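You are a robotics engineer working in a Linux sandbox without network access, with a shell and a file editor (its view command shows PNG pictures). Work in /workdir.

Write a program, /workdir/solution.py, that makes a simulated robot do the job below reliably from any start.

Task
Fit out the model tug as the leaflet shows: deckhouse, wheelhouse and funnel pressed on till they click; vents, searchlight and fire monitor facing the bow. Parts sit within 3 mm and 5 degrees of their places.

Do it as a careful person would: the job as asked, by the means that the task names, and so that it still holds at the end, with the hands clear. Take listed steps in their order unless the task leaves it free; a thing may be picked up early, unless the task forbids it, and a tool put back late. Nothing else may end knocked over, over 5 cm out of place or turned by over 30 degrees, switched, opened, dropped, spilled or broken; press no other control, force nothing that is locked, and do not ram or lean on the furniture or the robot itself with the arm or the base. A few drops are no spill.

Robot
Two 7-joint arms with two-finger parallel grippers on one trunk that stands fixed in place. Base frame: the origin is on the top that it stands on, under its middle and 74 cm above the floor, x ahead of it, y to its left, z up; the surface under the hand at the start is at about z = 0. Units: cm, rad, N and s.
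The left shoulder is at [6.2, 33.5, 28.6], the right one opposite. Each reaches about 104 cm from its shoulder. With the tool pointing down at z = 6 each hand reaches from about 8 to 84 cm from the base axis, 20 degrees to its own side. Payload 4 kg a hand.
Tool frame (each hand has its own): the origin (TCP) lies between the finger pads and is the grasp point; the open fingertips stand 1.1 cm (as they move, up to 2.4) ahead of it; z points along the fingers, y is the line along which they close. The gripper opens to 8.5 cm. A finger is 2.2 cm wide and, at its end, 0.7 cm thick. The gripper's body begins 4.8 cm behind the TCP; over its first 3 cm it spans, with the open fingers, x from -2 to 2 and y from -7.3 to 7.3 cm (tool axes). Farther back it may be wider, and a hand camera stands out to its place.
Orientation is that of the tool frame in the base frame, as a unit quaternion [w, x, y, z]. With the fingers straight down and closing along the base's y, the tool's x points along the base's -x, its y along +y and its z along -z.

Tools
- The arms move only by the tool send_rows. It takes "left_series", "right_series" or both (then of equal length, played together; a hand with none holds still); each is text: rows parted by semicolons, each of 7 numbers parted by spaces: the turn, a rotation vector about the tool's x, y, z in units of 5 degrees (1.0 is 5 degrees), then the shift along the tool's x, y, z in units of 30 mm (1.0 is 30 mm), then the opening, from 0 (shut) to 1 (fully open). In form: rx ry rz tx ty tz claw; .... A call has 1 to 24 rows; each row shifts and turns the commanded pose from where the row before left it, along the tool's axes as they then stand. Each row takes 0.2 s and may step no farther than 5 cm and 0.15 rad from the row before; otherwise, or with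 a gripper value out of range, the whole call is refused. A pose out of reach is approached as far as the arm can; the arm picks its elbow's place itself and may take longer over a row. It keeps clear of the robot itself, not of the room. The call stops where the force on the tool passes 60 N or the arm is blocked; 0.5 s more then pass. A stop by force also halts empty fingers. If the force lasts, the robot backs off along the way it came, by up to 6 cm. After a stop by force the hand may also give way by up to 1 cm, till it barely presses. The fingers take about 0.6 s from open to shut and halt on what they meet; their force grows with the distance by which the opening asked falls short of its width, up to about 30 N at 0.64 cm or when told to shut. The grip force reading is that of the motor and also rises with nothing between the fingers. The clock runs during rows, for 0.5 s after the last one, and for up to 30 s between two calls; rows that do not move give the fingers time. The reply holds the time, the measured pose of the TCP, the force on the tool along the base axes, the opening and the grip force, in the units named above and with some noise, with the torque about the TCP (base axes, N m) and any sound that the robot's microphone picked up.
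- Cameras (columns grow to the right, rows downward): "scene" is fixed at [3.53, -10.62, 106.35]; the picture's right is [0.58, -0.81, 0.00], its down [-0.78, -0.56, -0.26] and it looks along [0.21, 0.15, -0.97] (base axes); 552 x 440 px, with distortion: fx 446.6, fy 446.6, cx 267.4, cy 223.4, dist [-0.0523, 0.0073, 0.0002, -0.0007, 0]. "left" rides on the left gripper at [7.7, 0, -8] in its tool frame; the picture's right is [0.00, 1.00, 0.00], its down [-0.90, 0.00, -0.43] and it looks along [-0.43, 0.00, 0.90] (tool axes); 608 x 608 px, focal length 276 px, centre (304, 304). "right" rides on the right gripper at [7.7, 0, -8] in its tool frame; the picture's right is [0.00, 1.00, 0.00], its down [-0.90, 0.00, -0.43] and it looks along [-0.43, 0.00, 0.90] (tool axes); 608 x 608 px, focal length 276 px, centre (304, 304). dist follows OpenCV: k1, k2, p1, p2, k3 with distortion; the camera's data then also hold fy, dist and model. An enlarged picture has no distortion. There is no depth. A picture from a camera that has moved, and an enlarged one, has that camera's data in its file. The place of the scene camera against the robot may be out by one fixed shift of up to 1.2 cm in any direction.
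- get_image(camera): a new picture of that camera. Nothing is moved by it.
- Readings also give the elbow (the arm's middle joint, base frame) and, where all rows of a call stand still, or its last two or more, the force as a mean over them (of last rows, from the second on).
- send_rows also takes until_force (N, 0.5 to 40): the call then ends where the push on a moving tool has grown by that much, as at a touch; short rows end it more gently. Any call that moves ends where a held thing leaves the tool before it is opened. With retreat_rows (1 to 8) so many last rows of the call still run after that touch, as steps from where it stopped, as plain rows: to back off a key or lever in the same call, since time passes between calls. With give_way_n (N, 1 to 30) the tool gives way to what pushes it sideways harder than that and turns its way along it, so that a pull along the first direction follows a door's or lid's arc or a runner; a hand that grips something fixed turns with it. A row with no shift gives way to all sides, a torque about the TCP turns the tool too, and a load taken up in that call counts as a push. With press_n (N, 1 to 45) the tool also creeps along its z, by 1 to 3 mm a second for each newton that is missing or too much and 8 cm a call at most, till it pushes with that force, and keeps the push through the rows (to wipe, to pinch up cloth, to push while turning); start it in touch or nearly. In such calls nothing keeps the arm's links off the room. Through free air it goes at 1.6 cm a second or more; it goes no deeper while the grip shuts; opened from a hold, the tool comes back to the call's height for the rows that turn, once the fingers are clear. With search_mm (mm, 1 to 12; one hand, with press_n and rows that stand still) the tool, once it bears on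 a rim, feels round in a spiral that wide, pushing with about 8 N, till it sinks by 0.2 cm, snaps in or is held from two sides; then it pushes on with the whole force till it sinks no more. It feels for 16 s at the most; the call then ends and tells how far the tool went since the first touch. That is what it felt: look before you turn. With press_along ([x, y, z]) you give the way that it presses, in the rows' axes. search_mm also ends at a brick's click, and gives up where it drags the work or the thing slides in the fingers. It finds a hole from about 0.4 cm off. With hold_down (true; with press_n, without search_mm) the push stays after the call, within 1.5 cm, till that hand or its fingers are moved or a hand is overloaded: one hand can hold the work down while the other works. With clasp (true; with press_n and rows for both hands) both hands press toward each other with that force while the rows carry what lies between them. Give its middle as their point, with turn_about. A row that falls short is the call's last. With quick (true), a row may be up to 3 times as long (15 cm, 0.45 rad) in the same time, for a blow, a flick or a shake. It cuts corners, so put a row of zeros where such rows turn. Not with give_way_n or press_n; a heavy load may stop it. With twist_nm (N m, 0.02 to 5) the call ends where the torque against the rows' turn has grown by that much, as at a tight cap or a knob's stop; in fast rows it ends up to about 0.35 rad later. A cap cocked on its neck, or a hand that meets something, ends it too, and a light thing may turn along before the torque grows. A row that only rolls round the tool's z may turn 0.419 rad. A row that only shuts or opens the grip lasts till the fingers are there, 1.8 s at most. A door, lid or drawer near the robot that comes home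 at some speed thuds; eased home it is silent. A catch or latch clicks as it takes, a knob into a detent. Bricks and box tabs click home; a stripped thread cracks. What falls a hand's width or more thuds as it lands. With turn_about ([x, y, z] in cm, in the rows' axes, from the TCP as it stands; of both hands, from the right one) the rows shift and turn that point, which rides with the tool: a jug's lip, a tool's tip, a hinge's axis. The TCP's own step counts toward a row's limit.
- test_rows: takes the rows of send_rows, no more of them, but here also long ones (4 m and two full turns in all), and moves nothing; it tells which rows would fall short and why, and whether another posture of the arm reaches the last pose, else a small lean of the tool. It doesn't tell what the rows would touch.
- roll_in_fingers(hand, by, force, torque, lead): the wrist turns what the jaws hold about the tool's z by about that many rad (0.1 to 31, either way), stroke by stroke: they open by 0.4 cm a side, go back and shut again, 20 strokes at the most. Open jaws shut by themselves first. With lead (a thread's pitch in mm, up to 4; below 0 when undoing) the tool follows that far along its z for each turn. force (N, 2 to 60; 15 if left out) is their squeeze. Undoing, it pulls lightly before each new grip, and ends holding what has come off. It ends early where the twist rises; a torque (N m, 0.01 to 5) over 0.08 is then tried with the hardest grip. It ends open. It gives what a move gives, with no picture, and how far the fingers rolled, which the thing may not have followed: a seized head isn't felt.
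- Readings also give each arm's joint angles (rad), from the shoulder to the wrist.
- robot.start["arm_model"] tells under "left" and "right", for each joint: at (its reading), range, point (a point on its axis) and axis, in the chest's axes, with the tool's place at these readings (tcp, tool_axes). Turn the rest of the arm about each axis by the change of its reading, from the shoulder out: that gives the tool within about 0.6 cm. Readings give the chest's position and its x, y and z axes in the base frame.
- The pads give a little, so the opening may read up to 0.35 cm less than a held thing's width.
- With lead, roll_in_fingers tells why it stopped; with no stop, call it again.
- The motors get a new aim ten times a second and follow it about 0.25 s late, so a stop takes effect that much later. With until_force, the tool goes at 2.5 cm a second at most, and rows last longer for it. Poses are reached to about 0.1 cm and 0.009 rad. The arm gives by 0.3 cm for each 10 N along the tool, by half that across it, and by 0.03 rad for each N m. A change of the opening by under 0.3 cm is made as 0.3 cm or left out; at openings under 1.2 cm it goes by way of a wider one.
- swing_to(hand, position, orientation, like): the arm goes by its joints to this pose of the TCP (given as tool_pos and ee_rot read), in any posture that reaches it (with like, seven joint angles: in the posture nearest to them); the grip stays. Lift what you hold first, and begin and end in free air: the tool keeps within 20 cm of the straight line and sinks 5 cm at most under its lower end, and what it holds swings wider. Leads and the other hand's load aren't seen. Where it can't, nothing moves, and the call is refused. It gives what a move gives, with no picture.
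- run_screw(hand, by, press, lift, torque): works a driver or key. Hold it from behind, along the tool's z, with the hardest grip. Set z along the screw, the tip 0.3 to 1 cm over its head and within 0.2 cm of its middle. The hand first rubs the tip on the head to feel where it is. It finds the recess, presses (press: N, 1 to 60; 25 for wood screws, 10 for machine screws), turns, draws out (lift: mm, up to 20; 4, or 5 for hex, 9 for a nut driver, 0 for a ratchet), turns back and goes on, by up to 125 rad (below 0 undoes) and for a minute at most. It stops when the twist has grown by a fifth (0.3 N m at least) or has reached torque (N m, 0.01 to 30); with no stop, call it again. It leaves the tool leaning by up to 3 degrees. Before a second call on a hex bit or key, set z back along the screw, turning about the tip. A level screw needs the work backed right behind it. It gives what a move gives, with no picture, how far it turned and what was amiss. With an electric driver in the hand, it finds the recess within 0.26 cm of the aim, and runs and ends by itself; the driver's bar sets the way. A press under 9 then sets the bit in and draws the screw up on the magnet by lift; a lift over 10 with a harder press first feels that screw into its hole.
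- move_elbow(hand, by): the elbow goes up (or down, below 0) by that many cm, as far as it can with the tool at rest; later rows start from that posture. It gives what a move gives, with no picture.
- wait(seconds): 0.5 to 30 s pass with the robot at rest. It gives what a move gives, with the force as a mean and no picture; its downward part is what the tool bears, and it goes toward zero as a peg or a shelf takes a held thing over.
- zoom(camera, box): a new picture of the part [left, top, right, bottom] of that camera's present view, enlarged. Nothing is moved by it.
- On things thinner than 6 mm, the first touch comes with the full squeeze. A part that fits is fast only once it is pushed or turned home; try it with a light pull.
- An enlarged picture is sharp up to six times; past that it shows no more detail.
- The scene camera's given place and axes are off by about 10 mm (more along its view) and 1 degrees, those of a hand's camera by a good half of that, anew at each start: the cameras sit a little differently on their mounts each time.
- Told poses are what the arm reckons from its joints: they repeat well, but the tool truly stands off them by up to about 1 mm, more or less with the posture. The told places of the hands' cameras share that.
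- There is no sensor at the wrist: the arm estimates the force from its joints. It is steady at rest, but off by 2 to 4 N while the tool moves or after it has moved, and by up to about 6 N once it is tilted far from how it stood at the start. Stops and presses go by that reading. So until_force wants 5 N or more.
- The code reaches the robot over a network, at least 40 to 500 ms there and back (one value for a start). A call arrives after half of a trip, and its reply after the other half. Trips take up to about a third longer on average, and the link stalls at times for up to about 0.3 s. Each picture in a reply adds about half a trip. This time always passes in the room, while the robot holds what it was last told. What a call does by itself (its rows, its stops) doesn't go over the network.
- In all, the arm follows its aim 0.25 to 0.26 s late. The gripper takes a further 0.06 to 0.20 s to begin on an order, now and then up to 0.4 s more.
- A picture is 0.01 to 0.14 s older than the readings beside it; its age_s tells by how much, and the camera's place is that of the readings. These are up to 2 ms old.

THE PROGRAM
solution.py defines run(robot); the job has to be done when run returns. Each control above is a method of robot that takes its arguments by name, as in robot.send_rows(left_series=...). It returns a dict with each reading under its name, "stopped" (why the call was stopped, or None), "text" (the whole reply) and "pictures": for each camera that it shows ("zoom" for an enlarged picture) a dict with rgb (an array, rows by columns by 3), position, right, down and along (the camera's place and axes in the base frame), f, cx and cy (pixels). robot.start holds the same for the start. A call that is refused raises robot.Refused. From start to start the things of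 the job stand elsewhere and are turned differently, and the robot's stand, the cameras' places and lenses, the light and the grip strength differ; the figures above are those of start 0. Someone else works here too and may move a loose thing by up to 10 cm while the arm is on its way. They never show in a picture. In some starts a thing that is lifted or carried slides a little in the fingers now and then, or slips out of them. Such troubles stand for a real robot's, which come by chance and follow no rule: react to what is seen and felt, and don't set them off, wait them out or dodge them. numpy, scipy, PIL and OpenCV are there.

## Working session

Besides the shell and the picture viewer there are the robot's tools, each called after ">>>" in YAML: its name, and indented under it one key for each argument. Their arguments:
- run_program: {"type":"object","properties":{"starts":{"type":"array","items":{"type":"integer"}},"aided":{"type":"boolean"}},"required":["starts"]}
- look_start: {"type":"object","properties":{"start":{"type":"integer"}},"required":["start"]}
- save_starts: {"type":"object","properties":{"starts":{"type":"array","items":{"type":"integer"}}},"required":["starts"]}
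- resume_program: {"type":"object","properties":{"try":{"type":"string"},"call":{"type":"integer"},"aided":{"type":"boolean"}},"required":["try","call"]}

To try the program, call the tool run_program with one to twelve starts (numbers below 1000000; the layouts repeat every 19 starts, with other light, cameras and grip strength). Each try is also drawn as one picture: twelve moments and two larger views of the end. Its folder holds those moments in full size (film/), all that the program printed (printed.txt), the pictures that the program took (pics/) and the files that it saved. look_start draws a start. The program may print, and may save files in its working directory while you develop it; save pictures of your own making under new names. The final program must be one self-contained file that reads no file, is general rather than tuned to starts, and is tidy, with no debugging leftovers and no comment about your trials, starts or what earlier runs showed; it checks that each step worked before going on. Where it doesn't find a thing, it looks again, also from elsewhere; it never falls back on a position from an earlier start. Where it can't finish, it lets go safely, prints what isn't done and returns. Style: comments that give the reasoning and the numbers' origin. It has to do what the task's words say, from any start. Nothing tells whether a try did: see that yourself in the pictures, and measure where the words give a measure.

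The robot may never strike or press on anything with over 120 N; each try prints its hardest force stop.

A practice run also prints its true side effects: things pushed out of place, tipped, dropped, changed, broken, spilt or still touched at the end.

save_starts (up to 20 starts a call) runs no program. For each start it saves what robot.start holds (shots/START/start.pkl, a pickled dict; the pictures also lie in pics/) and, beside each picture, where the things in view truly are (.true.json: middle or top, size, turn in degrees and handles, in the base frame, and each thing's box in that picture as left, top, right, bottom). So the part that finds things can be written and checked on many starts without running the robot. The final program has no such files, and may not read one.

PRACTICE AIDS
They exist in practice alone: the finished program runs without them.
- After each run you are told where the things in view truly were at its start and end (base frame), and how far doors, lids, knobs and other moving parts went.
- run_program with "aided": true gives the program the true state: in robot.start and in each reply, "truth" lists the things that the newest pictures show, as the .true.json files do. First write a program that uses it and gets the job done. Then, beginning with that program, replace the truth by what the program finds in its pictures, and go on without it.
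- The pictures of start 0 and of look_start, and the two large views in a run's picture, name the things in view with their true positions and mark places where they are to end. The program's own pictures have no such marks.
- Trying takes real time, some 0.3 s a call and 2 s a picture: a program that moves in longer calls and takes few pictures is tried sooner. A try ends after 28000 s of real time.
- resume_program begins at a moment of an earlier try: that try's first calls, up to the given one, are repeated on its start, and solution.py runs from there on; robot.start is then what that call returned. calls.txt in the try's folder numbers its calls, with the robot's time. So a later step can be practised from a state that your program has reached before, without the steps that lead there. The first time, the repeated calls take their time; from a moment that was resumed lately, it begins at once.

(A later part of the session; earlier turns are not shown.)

```bash
cd /workdir/dev; ls -la . src; wc -l src/*; cat /tmp/p1.out | tail -60
```

```text
.:
total 3936
drwxr-xr-x 3 agent agent    4096 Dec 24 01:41 .
drwxr-xr-x 8 agent agent    4096 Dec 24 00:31 ..
-rw-r--r-- 1 agent agent    5086 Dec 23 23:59 base0.py
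-rw-r--r-- 1 agent agent    1202 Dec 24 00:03 cal0.py
-rw-r--r-- 1 agent agent   12597 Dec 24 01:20 cal19.pkl
-rw-r--r-- 1 agent agent    1606 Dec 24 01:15 cal19.py
-rw-r--r-- 1 agent agent     457 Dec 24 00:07 cal7.pkl
-rw-r--r-- 1 agent agent     457 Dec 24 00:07 cal7b.pkl
-rw-r--r-- 1 agent agent   43073 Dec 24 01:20 cams.pkl
-rw-r--r-- 1 agent agent 3817679 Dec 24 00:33 col.pkl
-rw-r--r-- 1 agent agent    1582 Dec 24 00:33 col.py
-rw-r--r-- 1 agent agent    1685 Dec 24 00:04 draw.py
-rw-r--r-- 1 agent agent   16111 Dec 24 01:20 furn.pkl
-rw-r--r-- 1 agent agent    2024 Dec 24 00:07 joint.py
-rw-r--r-- 1 agent agent    1819 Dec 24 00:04 meas.py
-rw-r--r-- 1 agent agent     420 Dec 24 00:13 mk.py
-rw-r--r-- 1 agent agent    8791 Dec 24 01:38 models.txt
-rw-r--r-- 1 agent agent    7248 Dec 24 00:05 models0.txt
-rw-r--r-- 1 agent agent    1054 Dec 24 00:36 models_head.txt
-rw-r--r-- 1 agent agent     529 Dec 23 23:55 mont.py
-rw-r--r-- 1 agent agent    3834 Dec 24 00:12 opt.py
-rw-r--r-- 1 agent agent    1313 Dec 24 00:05 opt7.py
-rw-r--r-- 1 agent agent    1702 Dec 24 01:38 p1.py
-rw-r--r-- 1 agent agent    1974 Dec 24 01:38 s1.py
-rw-r--r-- 1 agent agent    1206 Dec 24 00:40 s2.py
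drwxr-xr-x 2 agent agent    4096 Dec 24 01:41 src
-rw-r--r-- 1 agent agent    1142 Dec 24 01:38 sv.py
-rw-r--r-- 1 agent agent     429 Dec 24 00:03 tools.py
-rw-r--r-- 1 agent agent    4202 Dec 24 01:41 x_debug.py
-rw-r--r-- 1 agent agent     746 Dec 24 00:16 x_room.py
-rw-r--r-- 1 agent agent    2295 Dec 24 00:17 x_survey.py

src:
total 112
drwxr-xr-x 2 agent agent  4096 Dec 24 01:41 .
drwxr-xr-x 3 agent agent  4096 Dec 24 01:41 ..
-rw-r--r-- 1 agent agent 11900 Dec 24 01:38 10_geometry.py
-rw-r--r-- 1 agent agent  9516 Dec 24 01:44 20_models.py
-rw-r--r-- 1 agent agent  2281 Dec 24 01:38 25_robot.py
-rw-r--r-- 1 agent agent  9239 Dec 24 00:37 30_view.py
-rw-r--r-- 1 agent agent 12494 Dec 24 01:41 40_search.py
-rw-r--r-- 1 agent agent  8643 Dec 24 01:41 50_arm.py
-rw-r--r-- 1 agent agent  6742 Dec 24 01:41 55_kit.py
-rw-r--r-- 1 agent agent 10053 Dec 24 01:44 60_plan.py
-rw-r--r-- 1 agent agent 16144 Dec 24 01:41 70_job.py
  249 src/10_geometry.py
  167 src/20_models.py
   42 src/25_robot.py
  171 src/30_view.py
  222 src/40_search.py
  163 src/50_arm.py
  125 src/55_kit.py
  193 src/60_plan.py
  304 src/70_job.py
 1636 total
1: deckh(y) windl(x) winch(y) lifeb(x8,8) flags(y16,16) port (x) starb(x24,24) funne<92>(x12,12 8s)<92>(x44,48)(x) wheel(y) roof(y) fire (y) searc(x24,24) mast(x8,8)  40s
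2: deckh<9>(y9,0) windl<24>(x19,40)(x) winch(y24,24) lifeb(x8,8) flags(y24,24) port <90>(x58,32) starb(y56,56)(x) funne(x) wheel(y) roof<21>(x13,8) fire (y) searc(x) mast(x)  34s
3: deckh(y) windl<29>(x24,8) winch(y8,8) lifeb(x) flags(y16,16) port <90> NONE!! starb(x) funne(x) wheel(y) roof<19>(y7,16) fire (y) searc(x) mast(x)  30s
```

```bash
cd /workdir/dev; cat src/10_geometry.py src/20_models.py src/25_robot.py
```

```text
import heapq
from collections import namedtuple
from functools import cached_property, lru_cache

import cv2
import numpy as np
from numpy.lib.stride_tricks import sliding_window_view
from scipy.sparse import csr_matrix
from scipy.spatial import ConvexHull
from scipy.spatial.distance import cdist
from scipy.spatial.transform import Rotation

# ---------------------------------------------------------------- poses
# A pose is a 4 x 4 matrix. Lengths are in cm and angles in rad.

X, Y, Z = np.eye(3)
DEG = np.pi / 180
inv, norm = np.linalg.inv, np.linalg.norm


def shift(vector):
    pose = np.eye(4)
    pose[:3, 3] = vector
    return pose


def turn(rotation_vector):
    pose = np.eye(4)
    pose[:3, :3] = cv2.Rodrigues(np.array(rotation_vector, float))[0]
    return pose


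def frame(x, y, z, origin=(0, 0, 0)):
    pose = np.eye(4)
    pose[:3] = np.column_stack([x, y, z, origin])
    return pose


def apply(pose, points):
    return points @ pose[:3, :3].T + pose[:3, 3]


def unit(vectors):
    return vectors / np.maximum(norm(vectors, axis=-1, keepdims=True), 1e-9)


def angle(a, b):
    return float(np.arccos(np.clip(unit(a) @ unit(b), -1, 1)))


def turn_between(first, second):
    """The rotation vector, in base axes, that takes the first pose's axes to the second's."""
    return Rotation.from_matrix(second[:3, :3] @ first[:3, :3].T).as_rotvec()


def tip_onto(a, b):
    """The smallest turn that takes the direction a to the direction b."""
    axis = np.cross(a, b)
    if norm(axis) < 1e-6:
        axis = np.cross(a, X if abs(a[0]) < 0.9 else Y)
    return turn(unit(axis) * angle(a, b))


def about(point, rotation):
    return shift(point) @ rotation @ shift(-np.asarray(point))


def nudged(pose, step, pivot=(0, 0, 0)):
    """The pose shifted by step[:3] and turned by step[3:] about a pivot, all in its own axes."""
    change = turn(step[3:6])
    change[:3, 3] = step[:3] + pivot - change[:3, :3] @ pivot
    return pose @ change


def directions(count):
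    """Directions spread evenly over the sphere, on a golden-angle spiral."""
    z = 1 - (2 * np.arange(count) + 1) / count
    around = np.arange(count) * np.pi * (3 - np.sqrt(5))
    return np.column_stack([np.sqrt(1 - z * z) * np.cos(around), np.sqrt(1 - z * z) * np.sin(around), z])


VIEWPOINTS = directions(120)


def grid(*axes):
    return np.stack(np.meshgrid(*axes, indexing="ij"), -1).reshape(-1, len(axes)).astype(float)


# ---------------------------------------------------------------- shapes
# A shape is a union of convex solids, each given by its colour and its corner points.

def box(x, y, z, rounding=0.0):
    """Corner points of a box. A span is (low, high), or one number for +-number."""
    spans = np.array([(-s, s) if np.isscalar(s) else s for s in (x, y, z)], float)
    if not rounding:
        return grid(*spans)
    ball = unit(grid(*[(-1, -0.41, 0, 0.41, 1)] * 3)) * rounding
    return (grid(*(spans + [rounding, -rounding]))[:, None] + ball).reshape(-1, 3)


def turned(profile, at=(0, 0, 0), axis=Z, sides=24):
    """Points of a solid of revolution. The profile lists (radius, distance along the axis)."""
    around = np.arange(sides) * 2 * np.pi / sides
    points = np.array([(r * np.cos(a), r * np.sin(a), h) for r, h in profile for a in around])
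    return apply(shift(at) @ tip_onto(Z, np.array(axis, float)), points)


def rod(start, end, radius, sides=24):
    along = np.subtract(end, start)
    return turned([(radius, 0), (radius, norm(along))], start, along, sides)


def both_sides(solids):
    """The solids together with their mirror images in the plane y = 0."""
    return solids + [(colour, points * [1, -1, 1]) for colour, points in solids]


class Shape:
    """What a thing looks like and what room it takes, in its own frame.

    Solids whose colour is None only take room and hide what is behind them; lines are extra
    polylines along which a picture shows an edge.
    """

    def __init__(self, solids, lines=(), spacing=0.1):
        hulls = [ConvexHull(points) for _, points in solids]
        faces = [np.unique(hull.equations.round(5), axis=0) for hull in hulls]
        self.spacing = spacing
        self.planes = np.vstack(faces).astype(np.float32)
        self.plane_counts = np.array([len(f) for f in faces])
        self.solid_centres = np.array([(hull.min_bound + hull.max_bound) / 2 for hull in hulls])
        self.solid_radii = np.array([norm(hull.points - centre, axis=1).max()
                                     for hull, centre in zip(hulls, self.solid_centres)])
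        self.solids = [hull.points[hull.vertices] for hull in hulls]
        points = np.vstack(self.solids)
        self.corners = points[ConvexHull(points).vertices]
        self.centre, self.half_size = (points.max(0) + points.min(0)) / 2, (points.max(0) - points.min(0)) / 2
        self.radius = norm(points - self.centre, axis=1).max()

        edges = [self._edge_samples(hull) for hull, (colour, _) in zip(hulls, solids) if colour]
        edges += [self._line_samples(np.array(line[:-1], float), np.array(line[1:], float),
                                     np.zeros((len(line) - 1, 6))) for line in lines]
        edges = np.vstack(edges + [np.zeros((0, 13))])
        self.edges = edges[self.distance(edges[:, :3]) > -0.015]

        skins = [self._skin_samples(hull) for hull in hulls]
        colours = np.repeat([COLOUR_NAMES.index(c) if c else -1 for c, _ in solids], [len(s) for s in skins])
        skin = np.vstack(skins)
        outer = self.distance(skin[:, :3] + 0.01 * skin[:, 3:]) > 0
        self.skin, self.skin_normals, self.skin_colours = skin[outer, :3], skin[outer, 3:], colours[outer]
        cloud = np.vstack([points, self.edges[:, :3], self.skin])
        self.cloud = np.vstack([self.corners, cloud[np.unique(np.round(cloud / (2 * spacing)), axis=0, return_index=True)[1]]])

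    def _line_samples(self, starts, ends, normals):
        """Rows of point, tangent, the two faces' normals and the length that the row stands for."""
        lengths = norm(ends - starts, axis=1)
        counts = np.maximum(np.round(lengths / self.spacing), 1).astype(int)
        line = np.repeat(np.arange(len(counts)), counts)
        share = (np.arange(len(line)) - (np.cumsum(counts) - counts)[line] + 0.5) / counts[line]
        along = (ends - starts)[line]
        return np.column_stack([starts[line] + share[:, None] * along, unit(along), normals[line],
                                (lengths / counts)[line]])

    def _edge_samples(self, hull):
        face, corner = np.nonzero(hull.neighbors > np.arange(len(hull.neighbors))[:, None])
        normals = np.hstack([hull.equations[face, :3], hull.equations[hull.neighbors[face, corner], :3]])
        bent = (normals[:, :3] * normals[:, 3:]).sum(1) < 0.99999
        starts, ends = (hull.points[hull.simplices[face, (corner + k) % 3]] for k in (1, 2))
        return self._line_samples(starts[bent], ends[bent], normals[bent])

    def _skin_samples(self, hull):
        """Rows of point and normal, spread evenly over a solid."""
        triangles = hull.points[hull.simplices]
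        areas = norm(np.cross(triangles[:, 1] - triangles[:, 0], triangles[:, 2] - triangles[:, 0]), axis=1) / 2
        count = int(areas.sum() / self.spacing ** 2) + 1
        face = np.searchsorted(np.cumsum(areas), (np.arange(count) + 0.5) / count * areas.sum())
        weights = np.random.default_rng(0).dirichlet([1, 1, 1], count)
        return np.hstack([(triangles[face] * weights[:, :, None]).sum(1), hull.equations[face, :3]])

    def _planes_of(self, chosen):
        counts = self.plane_counts[chosen]
        return self.planes[np.repeat(chosen, self.plane_counts)], np.cumsum(counts) - counts

    def distance(self, points, limit=3.0):
        """How far points lie outside the shape (below 0: inside), up to a limit; never too much."""
        result = np.full(len(points), limit)
        tested = np.flatnonzero((np.abs(points - self.centre) < self.half_size + limit).all(1))
        near = cdist(self.solid_centres, points[tested]) < self.solid_radii[:, None] + limit
        ends = np.cumsum(self.plane_counts)
        for solid in np.flatnonzero(near.any(1)):
            planes, chosen = self.planes[ends[solid] - self.plane_counts[solid]:ends[solid]], tested[near[solid]]
            result[chosen] = np.minimum(result[chosen], (points[chosen] @ planes[:, :3].T + planes[:, 3]).max(1))
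        return result

    def hides(self, points, eye, grow=-0.012):
        """Which points the shape hides from an eye. It is shrunk a little, so as not to hide its own skin."""
        rays = unit(points - eye)
        centres = self.solid_centres - eye
        miss = (centres ** 2).sum(1) - (rays @ centres.T) ** 2
        near = miss < (self.solid_radii + 2 * max(grow, 0)) ** 2
        hidden, tested = np.zeros(len(points), bool), near.any(1)
        if tested.any():
            planes, firsts = self._planes_of(near.any(0))
            outside = (planes[:, :3] @ eye + planes[:, 3] - grow).astype(np.float32)
            approach = (eye - points[tested]).astype(np.float32) @ planes[:, :3].T + np.float32(1e-12)
            crossing = outside / approach
            enter = np.maximum.reduceat(np.where(approach > 0, crossing, 0), firsts, axis=1)
            leave = np.minimum.reduceat(np.where(approach > 0, 1, crossing), firsts, axis=1)
            hidden[tested] = (np.maximum(enter, 0) < np.minimum(leave, 1)).any(1)
        return hidden

    def outline(self, eye, count):
        """Up to count points on the edges that an eye sees, their tangents, and those edges' length."""
        points, first, second = self.edges[:, :3], self.edges[:, 6:9], self.edges[:, 9:12]
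        facing = [((eye - points) * normal).sum(1) >= 0 for normal in (first, second)]
        crease = (first * second).sum(1) < np.cos(38 * DEG)
        edges = self.edges[(facing[0] != facing[1]) | (crease & facing[0])]
        # Drawn by the length that the eye sees, so that edges seen end-on count for little.
        lengths = np.cumsum(edges[:, 12] * norm(np.cross(edges[:, 3:6], unit(eye - edges[:, :3])), axis=1))
        edges = edges[np.searchsorted(lengths, (np.arange(count) + 0.5) / count * lengths[-1])]
        edges = edges[~self.hides(edges[:, :3], eye)]
        return edges[:, :3], edges[:, 3:6], lengths[-1] * len(edges) / count

    def face(self, eye, count):
        """Up to count points on the skin that an eye sees, their colours, and the area that it sees."""
        seen = np.maximum((self.skin_normals * unit(eye - self.skin)).sum(1), 0) * (self.skin_colours >= 0)
        areas = np.cumsum(seen)
        chosen = np.searchsorted(areas, (np.arange(count) + 0.5) / count * areas[-1])
        chosen = chosen[~self.hides(self.skin[chosen], eye)]
        return self.skin[chosen], self.skin_colours[chosen], areas[-1] * self.spacing ** 2 * len(chosen) / count

    @cached_property
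    def templates(self):
        """For each of the VIEWPOINTS, rows of point, tangent, colour (-1 for an edge) and weight."""
        templates = np.zeros((len(VIEWPOINTS), 96, 8), np.float32)
        for rows, viewpoint in zip(templates, VIEWPOINTS):
            eye = self.centre + 60 * viewpoint
            edges, tangents, length = self.outline(eye, 64)
            skin, colours, area = self.face(eye, 32)
            rows[:, :3], rows[:, 6] = self.centre, -1
            rows[:len(edges), :6], rows[:len(edges), 7] = np.hstack([edges, tangents]), length / max(len(edges), 1)
            rows = rows[64:64 + len(skin)]
            rows[:, :3], rows[:, 6], rows[:, 7] = skin, colours, area / max(len(skin), 1)
        # On average an outline weighs 1 and the colours half that; a side that shows more weighs more.
        templates[:, :64, 7] /= templates[:, :64, 7].sum(1).mean()
        templates[:, 64:, 7] /= templates[:, 64:, 7].sum(1).mean() * 2
        return templates


# ---------------------------------------------------------------- the kit and what stands round it
# The measures were taken from enlarged pictures. Each part's frame has its origin in the middle of
# its underside, and x to the bow once the part is fitted.

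# How red and how yellow a colour is for its lightness, how far off that may be, and the range of
# its lightness as a share of the picture's.
COLOURS = {"white": (0.03, 0.05, 0.2, 0.4, 9), "grey": (0.06, 0.11, 0.17, 0.4, 9), "black": (0, 0.05, 0.35, 0.01, 0.5),
           "brown": (0.38, 0.4, 0.2, 0.1, 1.3), "orange": (0.7, 0.65, 0.35, 0.1, 9), "red": (1.05, 0.62, 0.58, 0.05, 9),
           "yellow": (0.35, 0.76, 0.28, 0.1, 9), "brass": (0.35, 0.72, 0.3, 0.05, 9), "green": (-0.5, 0.16, 0.33, 0.05, 9),
           "blue": (-0.18, -0.52, 0.42, 0.05, 9), "rope": (0.16, 0.3, 0.2, 0.2, 9), "deck": (-0.3, 0.05, 0.16, 0.1, 9),
           "wood": (0.17, 0.32, 0.15, 0.3, 9)}
COLOUR_NAMES = list(COLOURS)
DECK = 6.2  # the deck's height over the table
BOARD = 0.9  # the thickness of the boards


def peg(x, y, z, radius, height, colour="brass"):
    """All pegs end in the same cone."""
    return colour, turned([(radius, 0), (radius, height - 0.24), (radius - 0.11, height)], (x, y, z))


def deckhouse():
    side = [("brown", box((-2.39, -1.51), (2.2, 2.33), (-0.06, 1.98))),
            ("orange", turned([(0.43, 2.2), (0.43, 2.4)], (-0.6, 0, 1.27), Y))]
    for x in (-4.79, -3.39, 0.6, 2, 3.39, 4.79):
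        side += [("brass", turned([(0.31, 2.2), (0.31, 2.33)], (x, 0, 1.38), Y, 12)),
                 ("black", turned([(0.2, 2.2), (0.2, 2.35)], (x, 0, 1.4), Y, 12))]
    return [("white", box(5.9, 2.32, (0, 2.4))), ("grey", box(5.89, 2.3, (2.3, 2.4))),
            peg(-4.88, 1.39, 2.4, 0.24, 0.81), peg(-4.88, -1.39, 2.4, 0.25, 0.8), peg(-1.99, 0, 2.4, 0.39, 0.8),
            peg(0.9, 0, 2.4, 0.29, 0.8), peg(2.89, 0, 2.4, 0.34, 0.81), peg(4.88, 0, 2.4, 0.24, 0.81)] + both_sides(side)


def windlass():
    profile = [(0.51, 0.6), (0.27, 0.8), (0.51, 1.01), (0.38, 1.09), (0.17, 1.19), (0.39, 1.5)]
    side = [("black", turned(pair, (0, 0, 1.49), Y, 12)) for pair in zip(profile, profile[1:])]
    return [("green", box(0.98, 1.48, (0, 0.97))), ("green", box(0.5, 0.4, (0.9, 2.02), 0.24)),
            ("black", rod((0, -0.6, 1.5), (0, 0.6, 1.5), 0.19, 12))] + both_sides(side)


def winch():
    side = [("blue", rod((0, 1.09, 1.9), (0, 1.3, 1.87), 0.9)),
            ("blue", box(0.51, (1.38, 1.72), (0.9, 2.11), 0.16))]
    return [("blue", box(1.28, 1.78, (0, 0.97))), ("rope", rod((0, -1.2, 1.9), (0, 1.2, 1.9), 0.7)),
            ("blue", rod((0, -1.62, 1.9), (0, 1.62, 1.9), 0.19, 12))] + both_sides(side)


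def lifeboat():
    # Frames from the middle to one end: y, half beam, and the heights of keel, gunwale and cover.
    frames = [(0, 1.01, 0.61, 1.67, 1.82), (1, 0.89, 0.68, 1.67, 1.87), (1.68, 0.61, 0.88, 1.66, 1.9),
              (2.29, 0.2, 1.07, 1.67, 1.9), (2.5, 0.04, 1.23, 1.66, 2.04)]
    frames += [(-y, *rest) for y, *rest in frames[1:]]
    arc = np.linspace(0, np.pi, 9)
    planking = [(b * np.cos(a), y, g - (g - k) * np.sin(a)) for y, b, k, g, _ in frames for a in arc]
    cover = [(b * np.cos(a), y, g + (c - g) * np.sin(a)) for y, b, _, g, c in frames for a in arc]
    return [("brown", box(0.68, 1.38, (0, 0.95))), ("orange", np.array(planking)), ("white", np.array(cover))]


def flagstaff():
    return [("white", turned([(0.54, 0), (0.54, 1.3), (0.16, 1.5)])),
            ("white", turned([(0.15, 1.3), (0.12, 5.2)], sides=12)),
            ("white", turned([(0.21, 5.28), (0.11, 5.48)], sides=12)),
            ("blue", box((-1.9, -0.05), 0.03, (3.78, 5.1))), ("white", box((-1.35, -0.65), 0.06, (4.21, 4.7)))]


def vent():
    cowl = [(0.1, -0.6), (0.4, -0.46), (0.6, -0.11), (0.74, 0.68)]
    mouth = {"at": (0, 0, 2.43), "axis": X}
    return [("white", turned([(0.56, 0), (0.58, 0.23)])), ("white", turned([(0.49, 0.05), (0.51, 2.45)])),
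            ("white", turned(cowl, **mouth)), ("red", turned([(0.64, 0.6), (0.68, 0.7)], **mouth))]


def funnel():
    return [("yellow", turned([(1.37, 0), (1.33, 0.14), (1.2, 0.45)])), ("yellow", turned([(1.29, 0.05), (1.28, 2.6)])),
            ("blue", turned([(1.29, 2.6), (1.27, 3.41)])), ("black", turned([(1.29, 3.42), (1.34, 4.51)]))]


def wheelhouse():
    side = [("white", box((-1.62, -0.75), (1.8, 1.94), (0.11, 2.14))),
            ("black", box((-0.44, 0.45), (1.8, 1.92), (1.22, 2.1))), ("black", box((0.66, 1.55), (1.8, 1.92), (1.22, 2.1))),
            ("black", box((1.8, 1.92), (0.69, 1.62), (1.22, 2.09)))]
    return [("brown", box(1.9, 1.9, (0, 2.39), 0.1)), ("black", box((1.8, 1.92), 0.46, (1.2, 2.05))),
            peg(-0.89, 0, 2.4, 0.35, 0.61), peg(0.91, 0, 2.4, 0.25, 0.6)] + both_sides(side)


def roof():
    return [("white", box(2.21, 2.21, (0, 1), 0.23)),
            ("red", box((0.3, 1.22), (2.1, 2.23), (0.2, 0.78))), ("green", box((0.23, 1.21), (-2.22, -2.1), (0.11, 0.78))),
            peg(0.31, 1.19, 1.0, 0.25, 0.81), peg(0.3, -1.21, 1.0, 0.25, 0.81)]


def monitor():
    barrel = {"at": (0, 0, 1.62), "axis": (1, 0, 0.46), "sides": 16}
    return [("red", turned([(0.55, 0), (0.55, 1.02), (0.22, 1.38)])), ("red", rod((0, 0, 1.2), (0, 0, 1.7), 0.28, 12)),
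            ("red", turned([(0.35, -0.43), (0.36, 0.39), (0.16, 0.83)], **barrel)),
            ("red", turned([(0.23, 0.45), (0.18, 1.52)], **barrel)),
            ("brass", turned([(0.23, 1.5), (0.15, 1.81)], **barrel))]


def searchlight():
    drum = {"at": (0, 0, 1.81), "axis": X}
    return [("brass", turned([(0.55, 0), (0.54, 1), (0.19, 1.11)])), ("brass", rod((0, 0, 1), (0, 0, 1.4), 0.25, 12)),
            ("brass", turned([(0.29, -0.65), (0.6, -0.39), (0.6, 0.65)], **drum)),
            ("white", turned([(0.5, 0.55), (0.58, 0.645)], **drum))]


def mast():
    side = [("white", turned([(0.18, 7.3), (0.17, 7.7)], (0, 1.9, 0), sides=12)),
            ("black", rod((0, 1.79, 7.34), (0, 0.09, 9.14), 0.03, 10))]
    return [("yellow", turned([(0.64, 0), (0.64, 2), (0.31, 2.38)])),
            ("yellow", turned([(0.32, 2.2), (0.26, 6), (0.2, 9.58), (0.1, 10.02)], sides=16)),
            ("white", turned([(0.36, 5.61), (0.33, 6.18)], sides=16)),
            ("yellow", rod((0, -2.11, 7.22), (0, 2.11, 7.21), 0.12, 12))] + both_sides(side)


def hull():
    # The rail's outer top edge on the port side, from stern to bow.
    rail = np.array([(-15.02, 0.1, 6.88), (-14.97, 0.9, 6.87), (-14.72, 1.65, 6.93), (-14.3, 2.34, 6.88), (-13.6, 2.91, 6.84),
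                     (-12.6, 3.4, 6.83), (-11.2, 3.82, 6.82), (-9.6, 4.07, 6.81), (-7.8, 4.19, 6.79), (-4, 4.21, 6.78),
                     (0, 4.21, 6.88), (3, 4.21, 6.98), (5, 4.13, 7.04), (7, 3.88, 7.14), (8.8, 3.49, 7.26),
                     (10.5, 2.95, 7.38), (11.9, 2.35, 7.47), (13.1, 1.69, 7.56), (14.1, 0.97, 7.63), (14.96, 0.2, 7.69)])
    inward = unit(np.cross(np.gradient(rail, axis=0), Z))
    inner, scupper = rail + 0.21 * inward, (rail + 0.08 * inward) * [1, 1, 0] + DECK * Z
    strips = np.stack([rail, inner, scupper, scupper - 0.1 * inward], 1)
    side = [(None, strips[i:i + 2].reshape(-1, 3)) for i in range(len(rail) - 1)]
    side += [peg(-11.3, 0.9, DECK, 0.24, 0.71), peg(-7.9, 1.1, DECK, 0.24, 0.7), peg(10.1, 0.7, DECK, 0.24, 0.72)]
    for x, y in ((-8.9, 3.53), (-8.4, 3.56), (7.51, 3.18), (8.01, 3.08)):
        side += [("black", turned([(r, low), (r, high)], (x, y, DECK), sides=12))
                 for r, low, high in ((0.15, 0, 0.6), (0.21, 0.6, 0.68))]
    deck = np.vstack([scupper, scupper * [1, -1, 1]])
    body = np.vstack([deck * [1.005, 1.02, 0.99], deck * [0.97, 1.02, 0.7], deck * [0.8, 0.5, 0.3]])
    solids = [("deck", np.vstack([deck, deck * [0.9, 0.9, 0.9]])), (None, body), (None, box(12.5, 5.0, (0, 1.6))),
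              peg(-3.6, 0, DECK, 0.39, 0.85), peg(4.4, 0, DECK, 0.29, 0.86), peg(-13.9, 0, DECK, 0.24, 0.86)] + both_sides(side)
    lines = [rail, inner, rail - 0.11 * Z]
    return solids, lines + [line * [1, -1, 1] for line in lines]


def label():
    return [("white", box(3.5, (-10.75, -9.55), (0.8, BOARD)))]


def board(pegs):
    """It goes on below the table, so that nothing can be thought to lie under it."""
    return ([("wood", box(9.97, 10.97, (0, BOARD - 0.02))), (None, box(9.9, 10.9, (-3, 0.8)))] + label()
            + [peg(x, y, BOARD, 0.25, 0.7, "wood") for x, y in pegs])


def leaflet():
    """It leans back on a stand. From over the table only its lowest row of pictures is seen."""
    def on_sheet(*points):
        return np.array([(across, -9.65 + 0.579 * up, 0.816 * up) for across, up in points])

    def sheet(top):
        corners = on_sheet((-21, 0.3), (21, 0.3), (21, top), (-21, top))
        return np.vstack([corners, corners + (0, 0.4, -0.25)])

    ruling = [on_sheet((x, 1.2), (x, 9.6)) for x in (-20, -12, -4, 4, 12, 20)] + [on_sheet((-20, 1.2), (20, 1.2))]
    stand = np.vstack([box(20.8, 9, (0, 0)), box(20.8, (3, 3), (15, 15))])
    return [("white", sheet(9.6)), (None, sheet(31.8)), (None, stand)], ruling


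def basket():
    arc = (np.arange(21) + 0.5) * np.pi / 10
    rim = np.column_stack([np.sign(np.cos(arc)) * 19 + 3.5 * np.cos(arc), np.sign(np.sin(arc)) * 10.7 + 3.5 * np.sin(arc),
                           np.full(21, 8.6)])
    washing = rim * [0.85, 0.7, 1.55]
    wall = ("white", np.vstack([box(19, (13.7, 14.2), (8.6, 8.62)), box(19, (13, 13.5), (0, 0))]))
    return both_sides([wall]) + [(None, np.vstack([rim, rim * [0.97, 0.95, 0], washing]))], [rim]
# ---------------------------------------------------------------- the robot's own shape

# The hand camera in the tool frame, as the robot's description gives it.
MOUNT = frame(Y, unit(np.array([-0.902, 0, -0.431])), unit(np.array([-0.431, 0, 0.902])), (7.7, 0, -8))
DOWN = frame(-X, Y, -Z)
FULLY_OPEN = 8.5
BACK_WALL, RIGHT_WALL = 67, -59  # x and y that the hands keep within: the room's walls lie just beyond


def fingertip(opening):
    """How far the fingertips stand ahead of the TCP: they swing on 5.7 cm links, from 2.4 to 1.1 cm."""
    return np.sqrt(5.7 ** 2 - (opening / 2 - 0.63) ** 2) - 3.3


@lru_cache(None)
def hand_body():
    """Palm, wrist and camera in the tool frame: from the description, and as the other hand's camera shows them."""
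    solids = [np.vstack([box(1.5, 1.8, (-5, -4.8)), box(2.0, 4.4, (-11, -7.5))]), rod((0, 0, -9.8), (0, 0, -35), 4.3, 12),
              box((-6.0, -3.0), 2.1, (-12.5, -8.0)), box((3.5, 9.4), 4.8, (-17.5, -13.2)),
              apply(MOUNT, box(1.6, 1.6, (-3.2, -0.2)))]
    return Shape([(None, points) for points in solids], spacing=0.5)


@lru_cache(None)
def gripper(opening, whole=True):
    """The hand, or its fingers alone."""
    y, z = opening / 2, fingertip(opening)
    swing = opening / FULLY_OPEN
    knuckle = box(1.45, (y, y + 3.2), (z - 5.9, z - 4.3))
    elbow = box(1.6, (4.0, 6.2 + 1.1 * swing), (-7.3 - 2.1 * swing, -6.0 - 2.1 * swing))
    finger = [box(1.1, (y, y + 0.7), (z - 3.8, z)), box(0.8, (y + 0.6, y + 1.32), (z - 4.4, z - 0.6)),
              np.vstack([knuckle, box(1.4, (y, y + 1.4), (z - 4.3, z - 3.7))]), np.vstack([knuckle, elbow]),
              np.vstack([box(2.0, (y, y + 1.4), (z - 6, z - 5.5)), box(2.0, (0.6, 2.0), (-8.5, -7.5))])]
    body = hand_body().solids if whole else []
    return Shape(both_sides([(None, points) for points in finger]) + [(None, points) for points in body], spacing=0.5)


def trunk():
    """The post between the arms and the arms' feet, in the base frame."""
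    solids = [rod((-2, 0, 0), (-2, 0, 7), 5.3, 12), box((-12, 6.4), 2.9, (6.5, 11.2)), rod((-2, 0, 10), (-8, 0, 60), 2.3, 12),
              rod((6, 33, 0), (6, 33, 34), 5.5, 12), rod((6, -33, 0), (6, -33, 34), 5.5, 12)]
    return Shape([(None, points) for points in solids], spacing=0.5)
```

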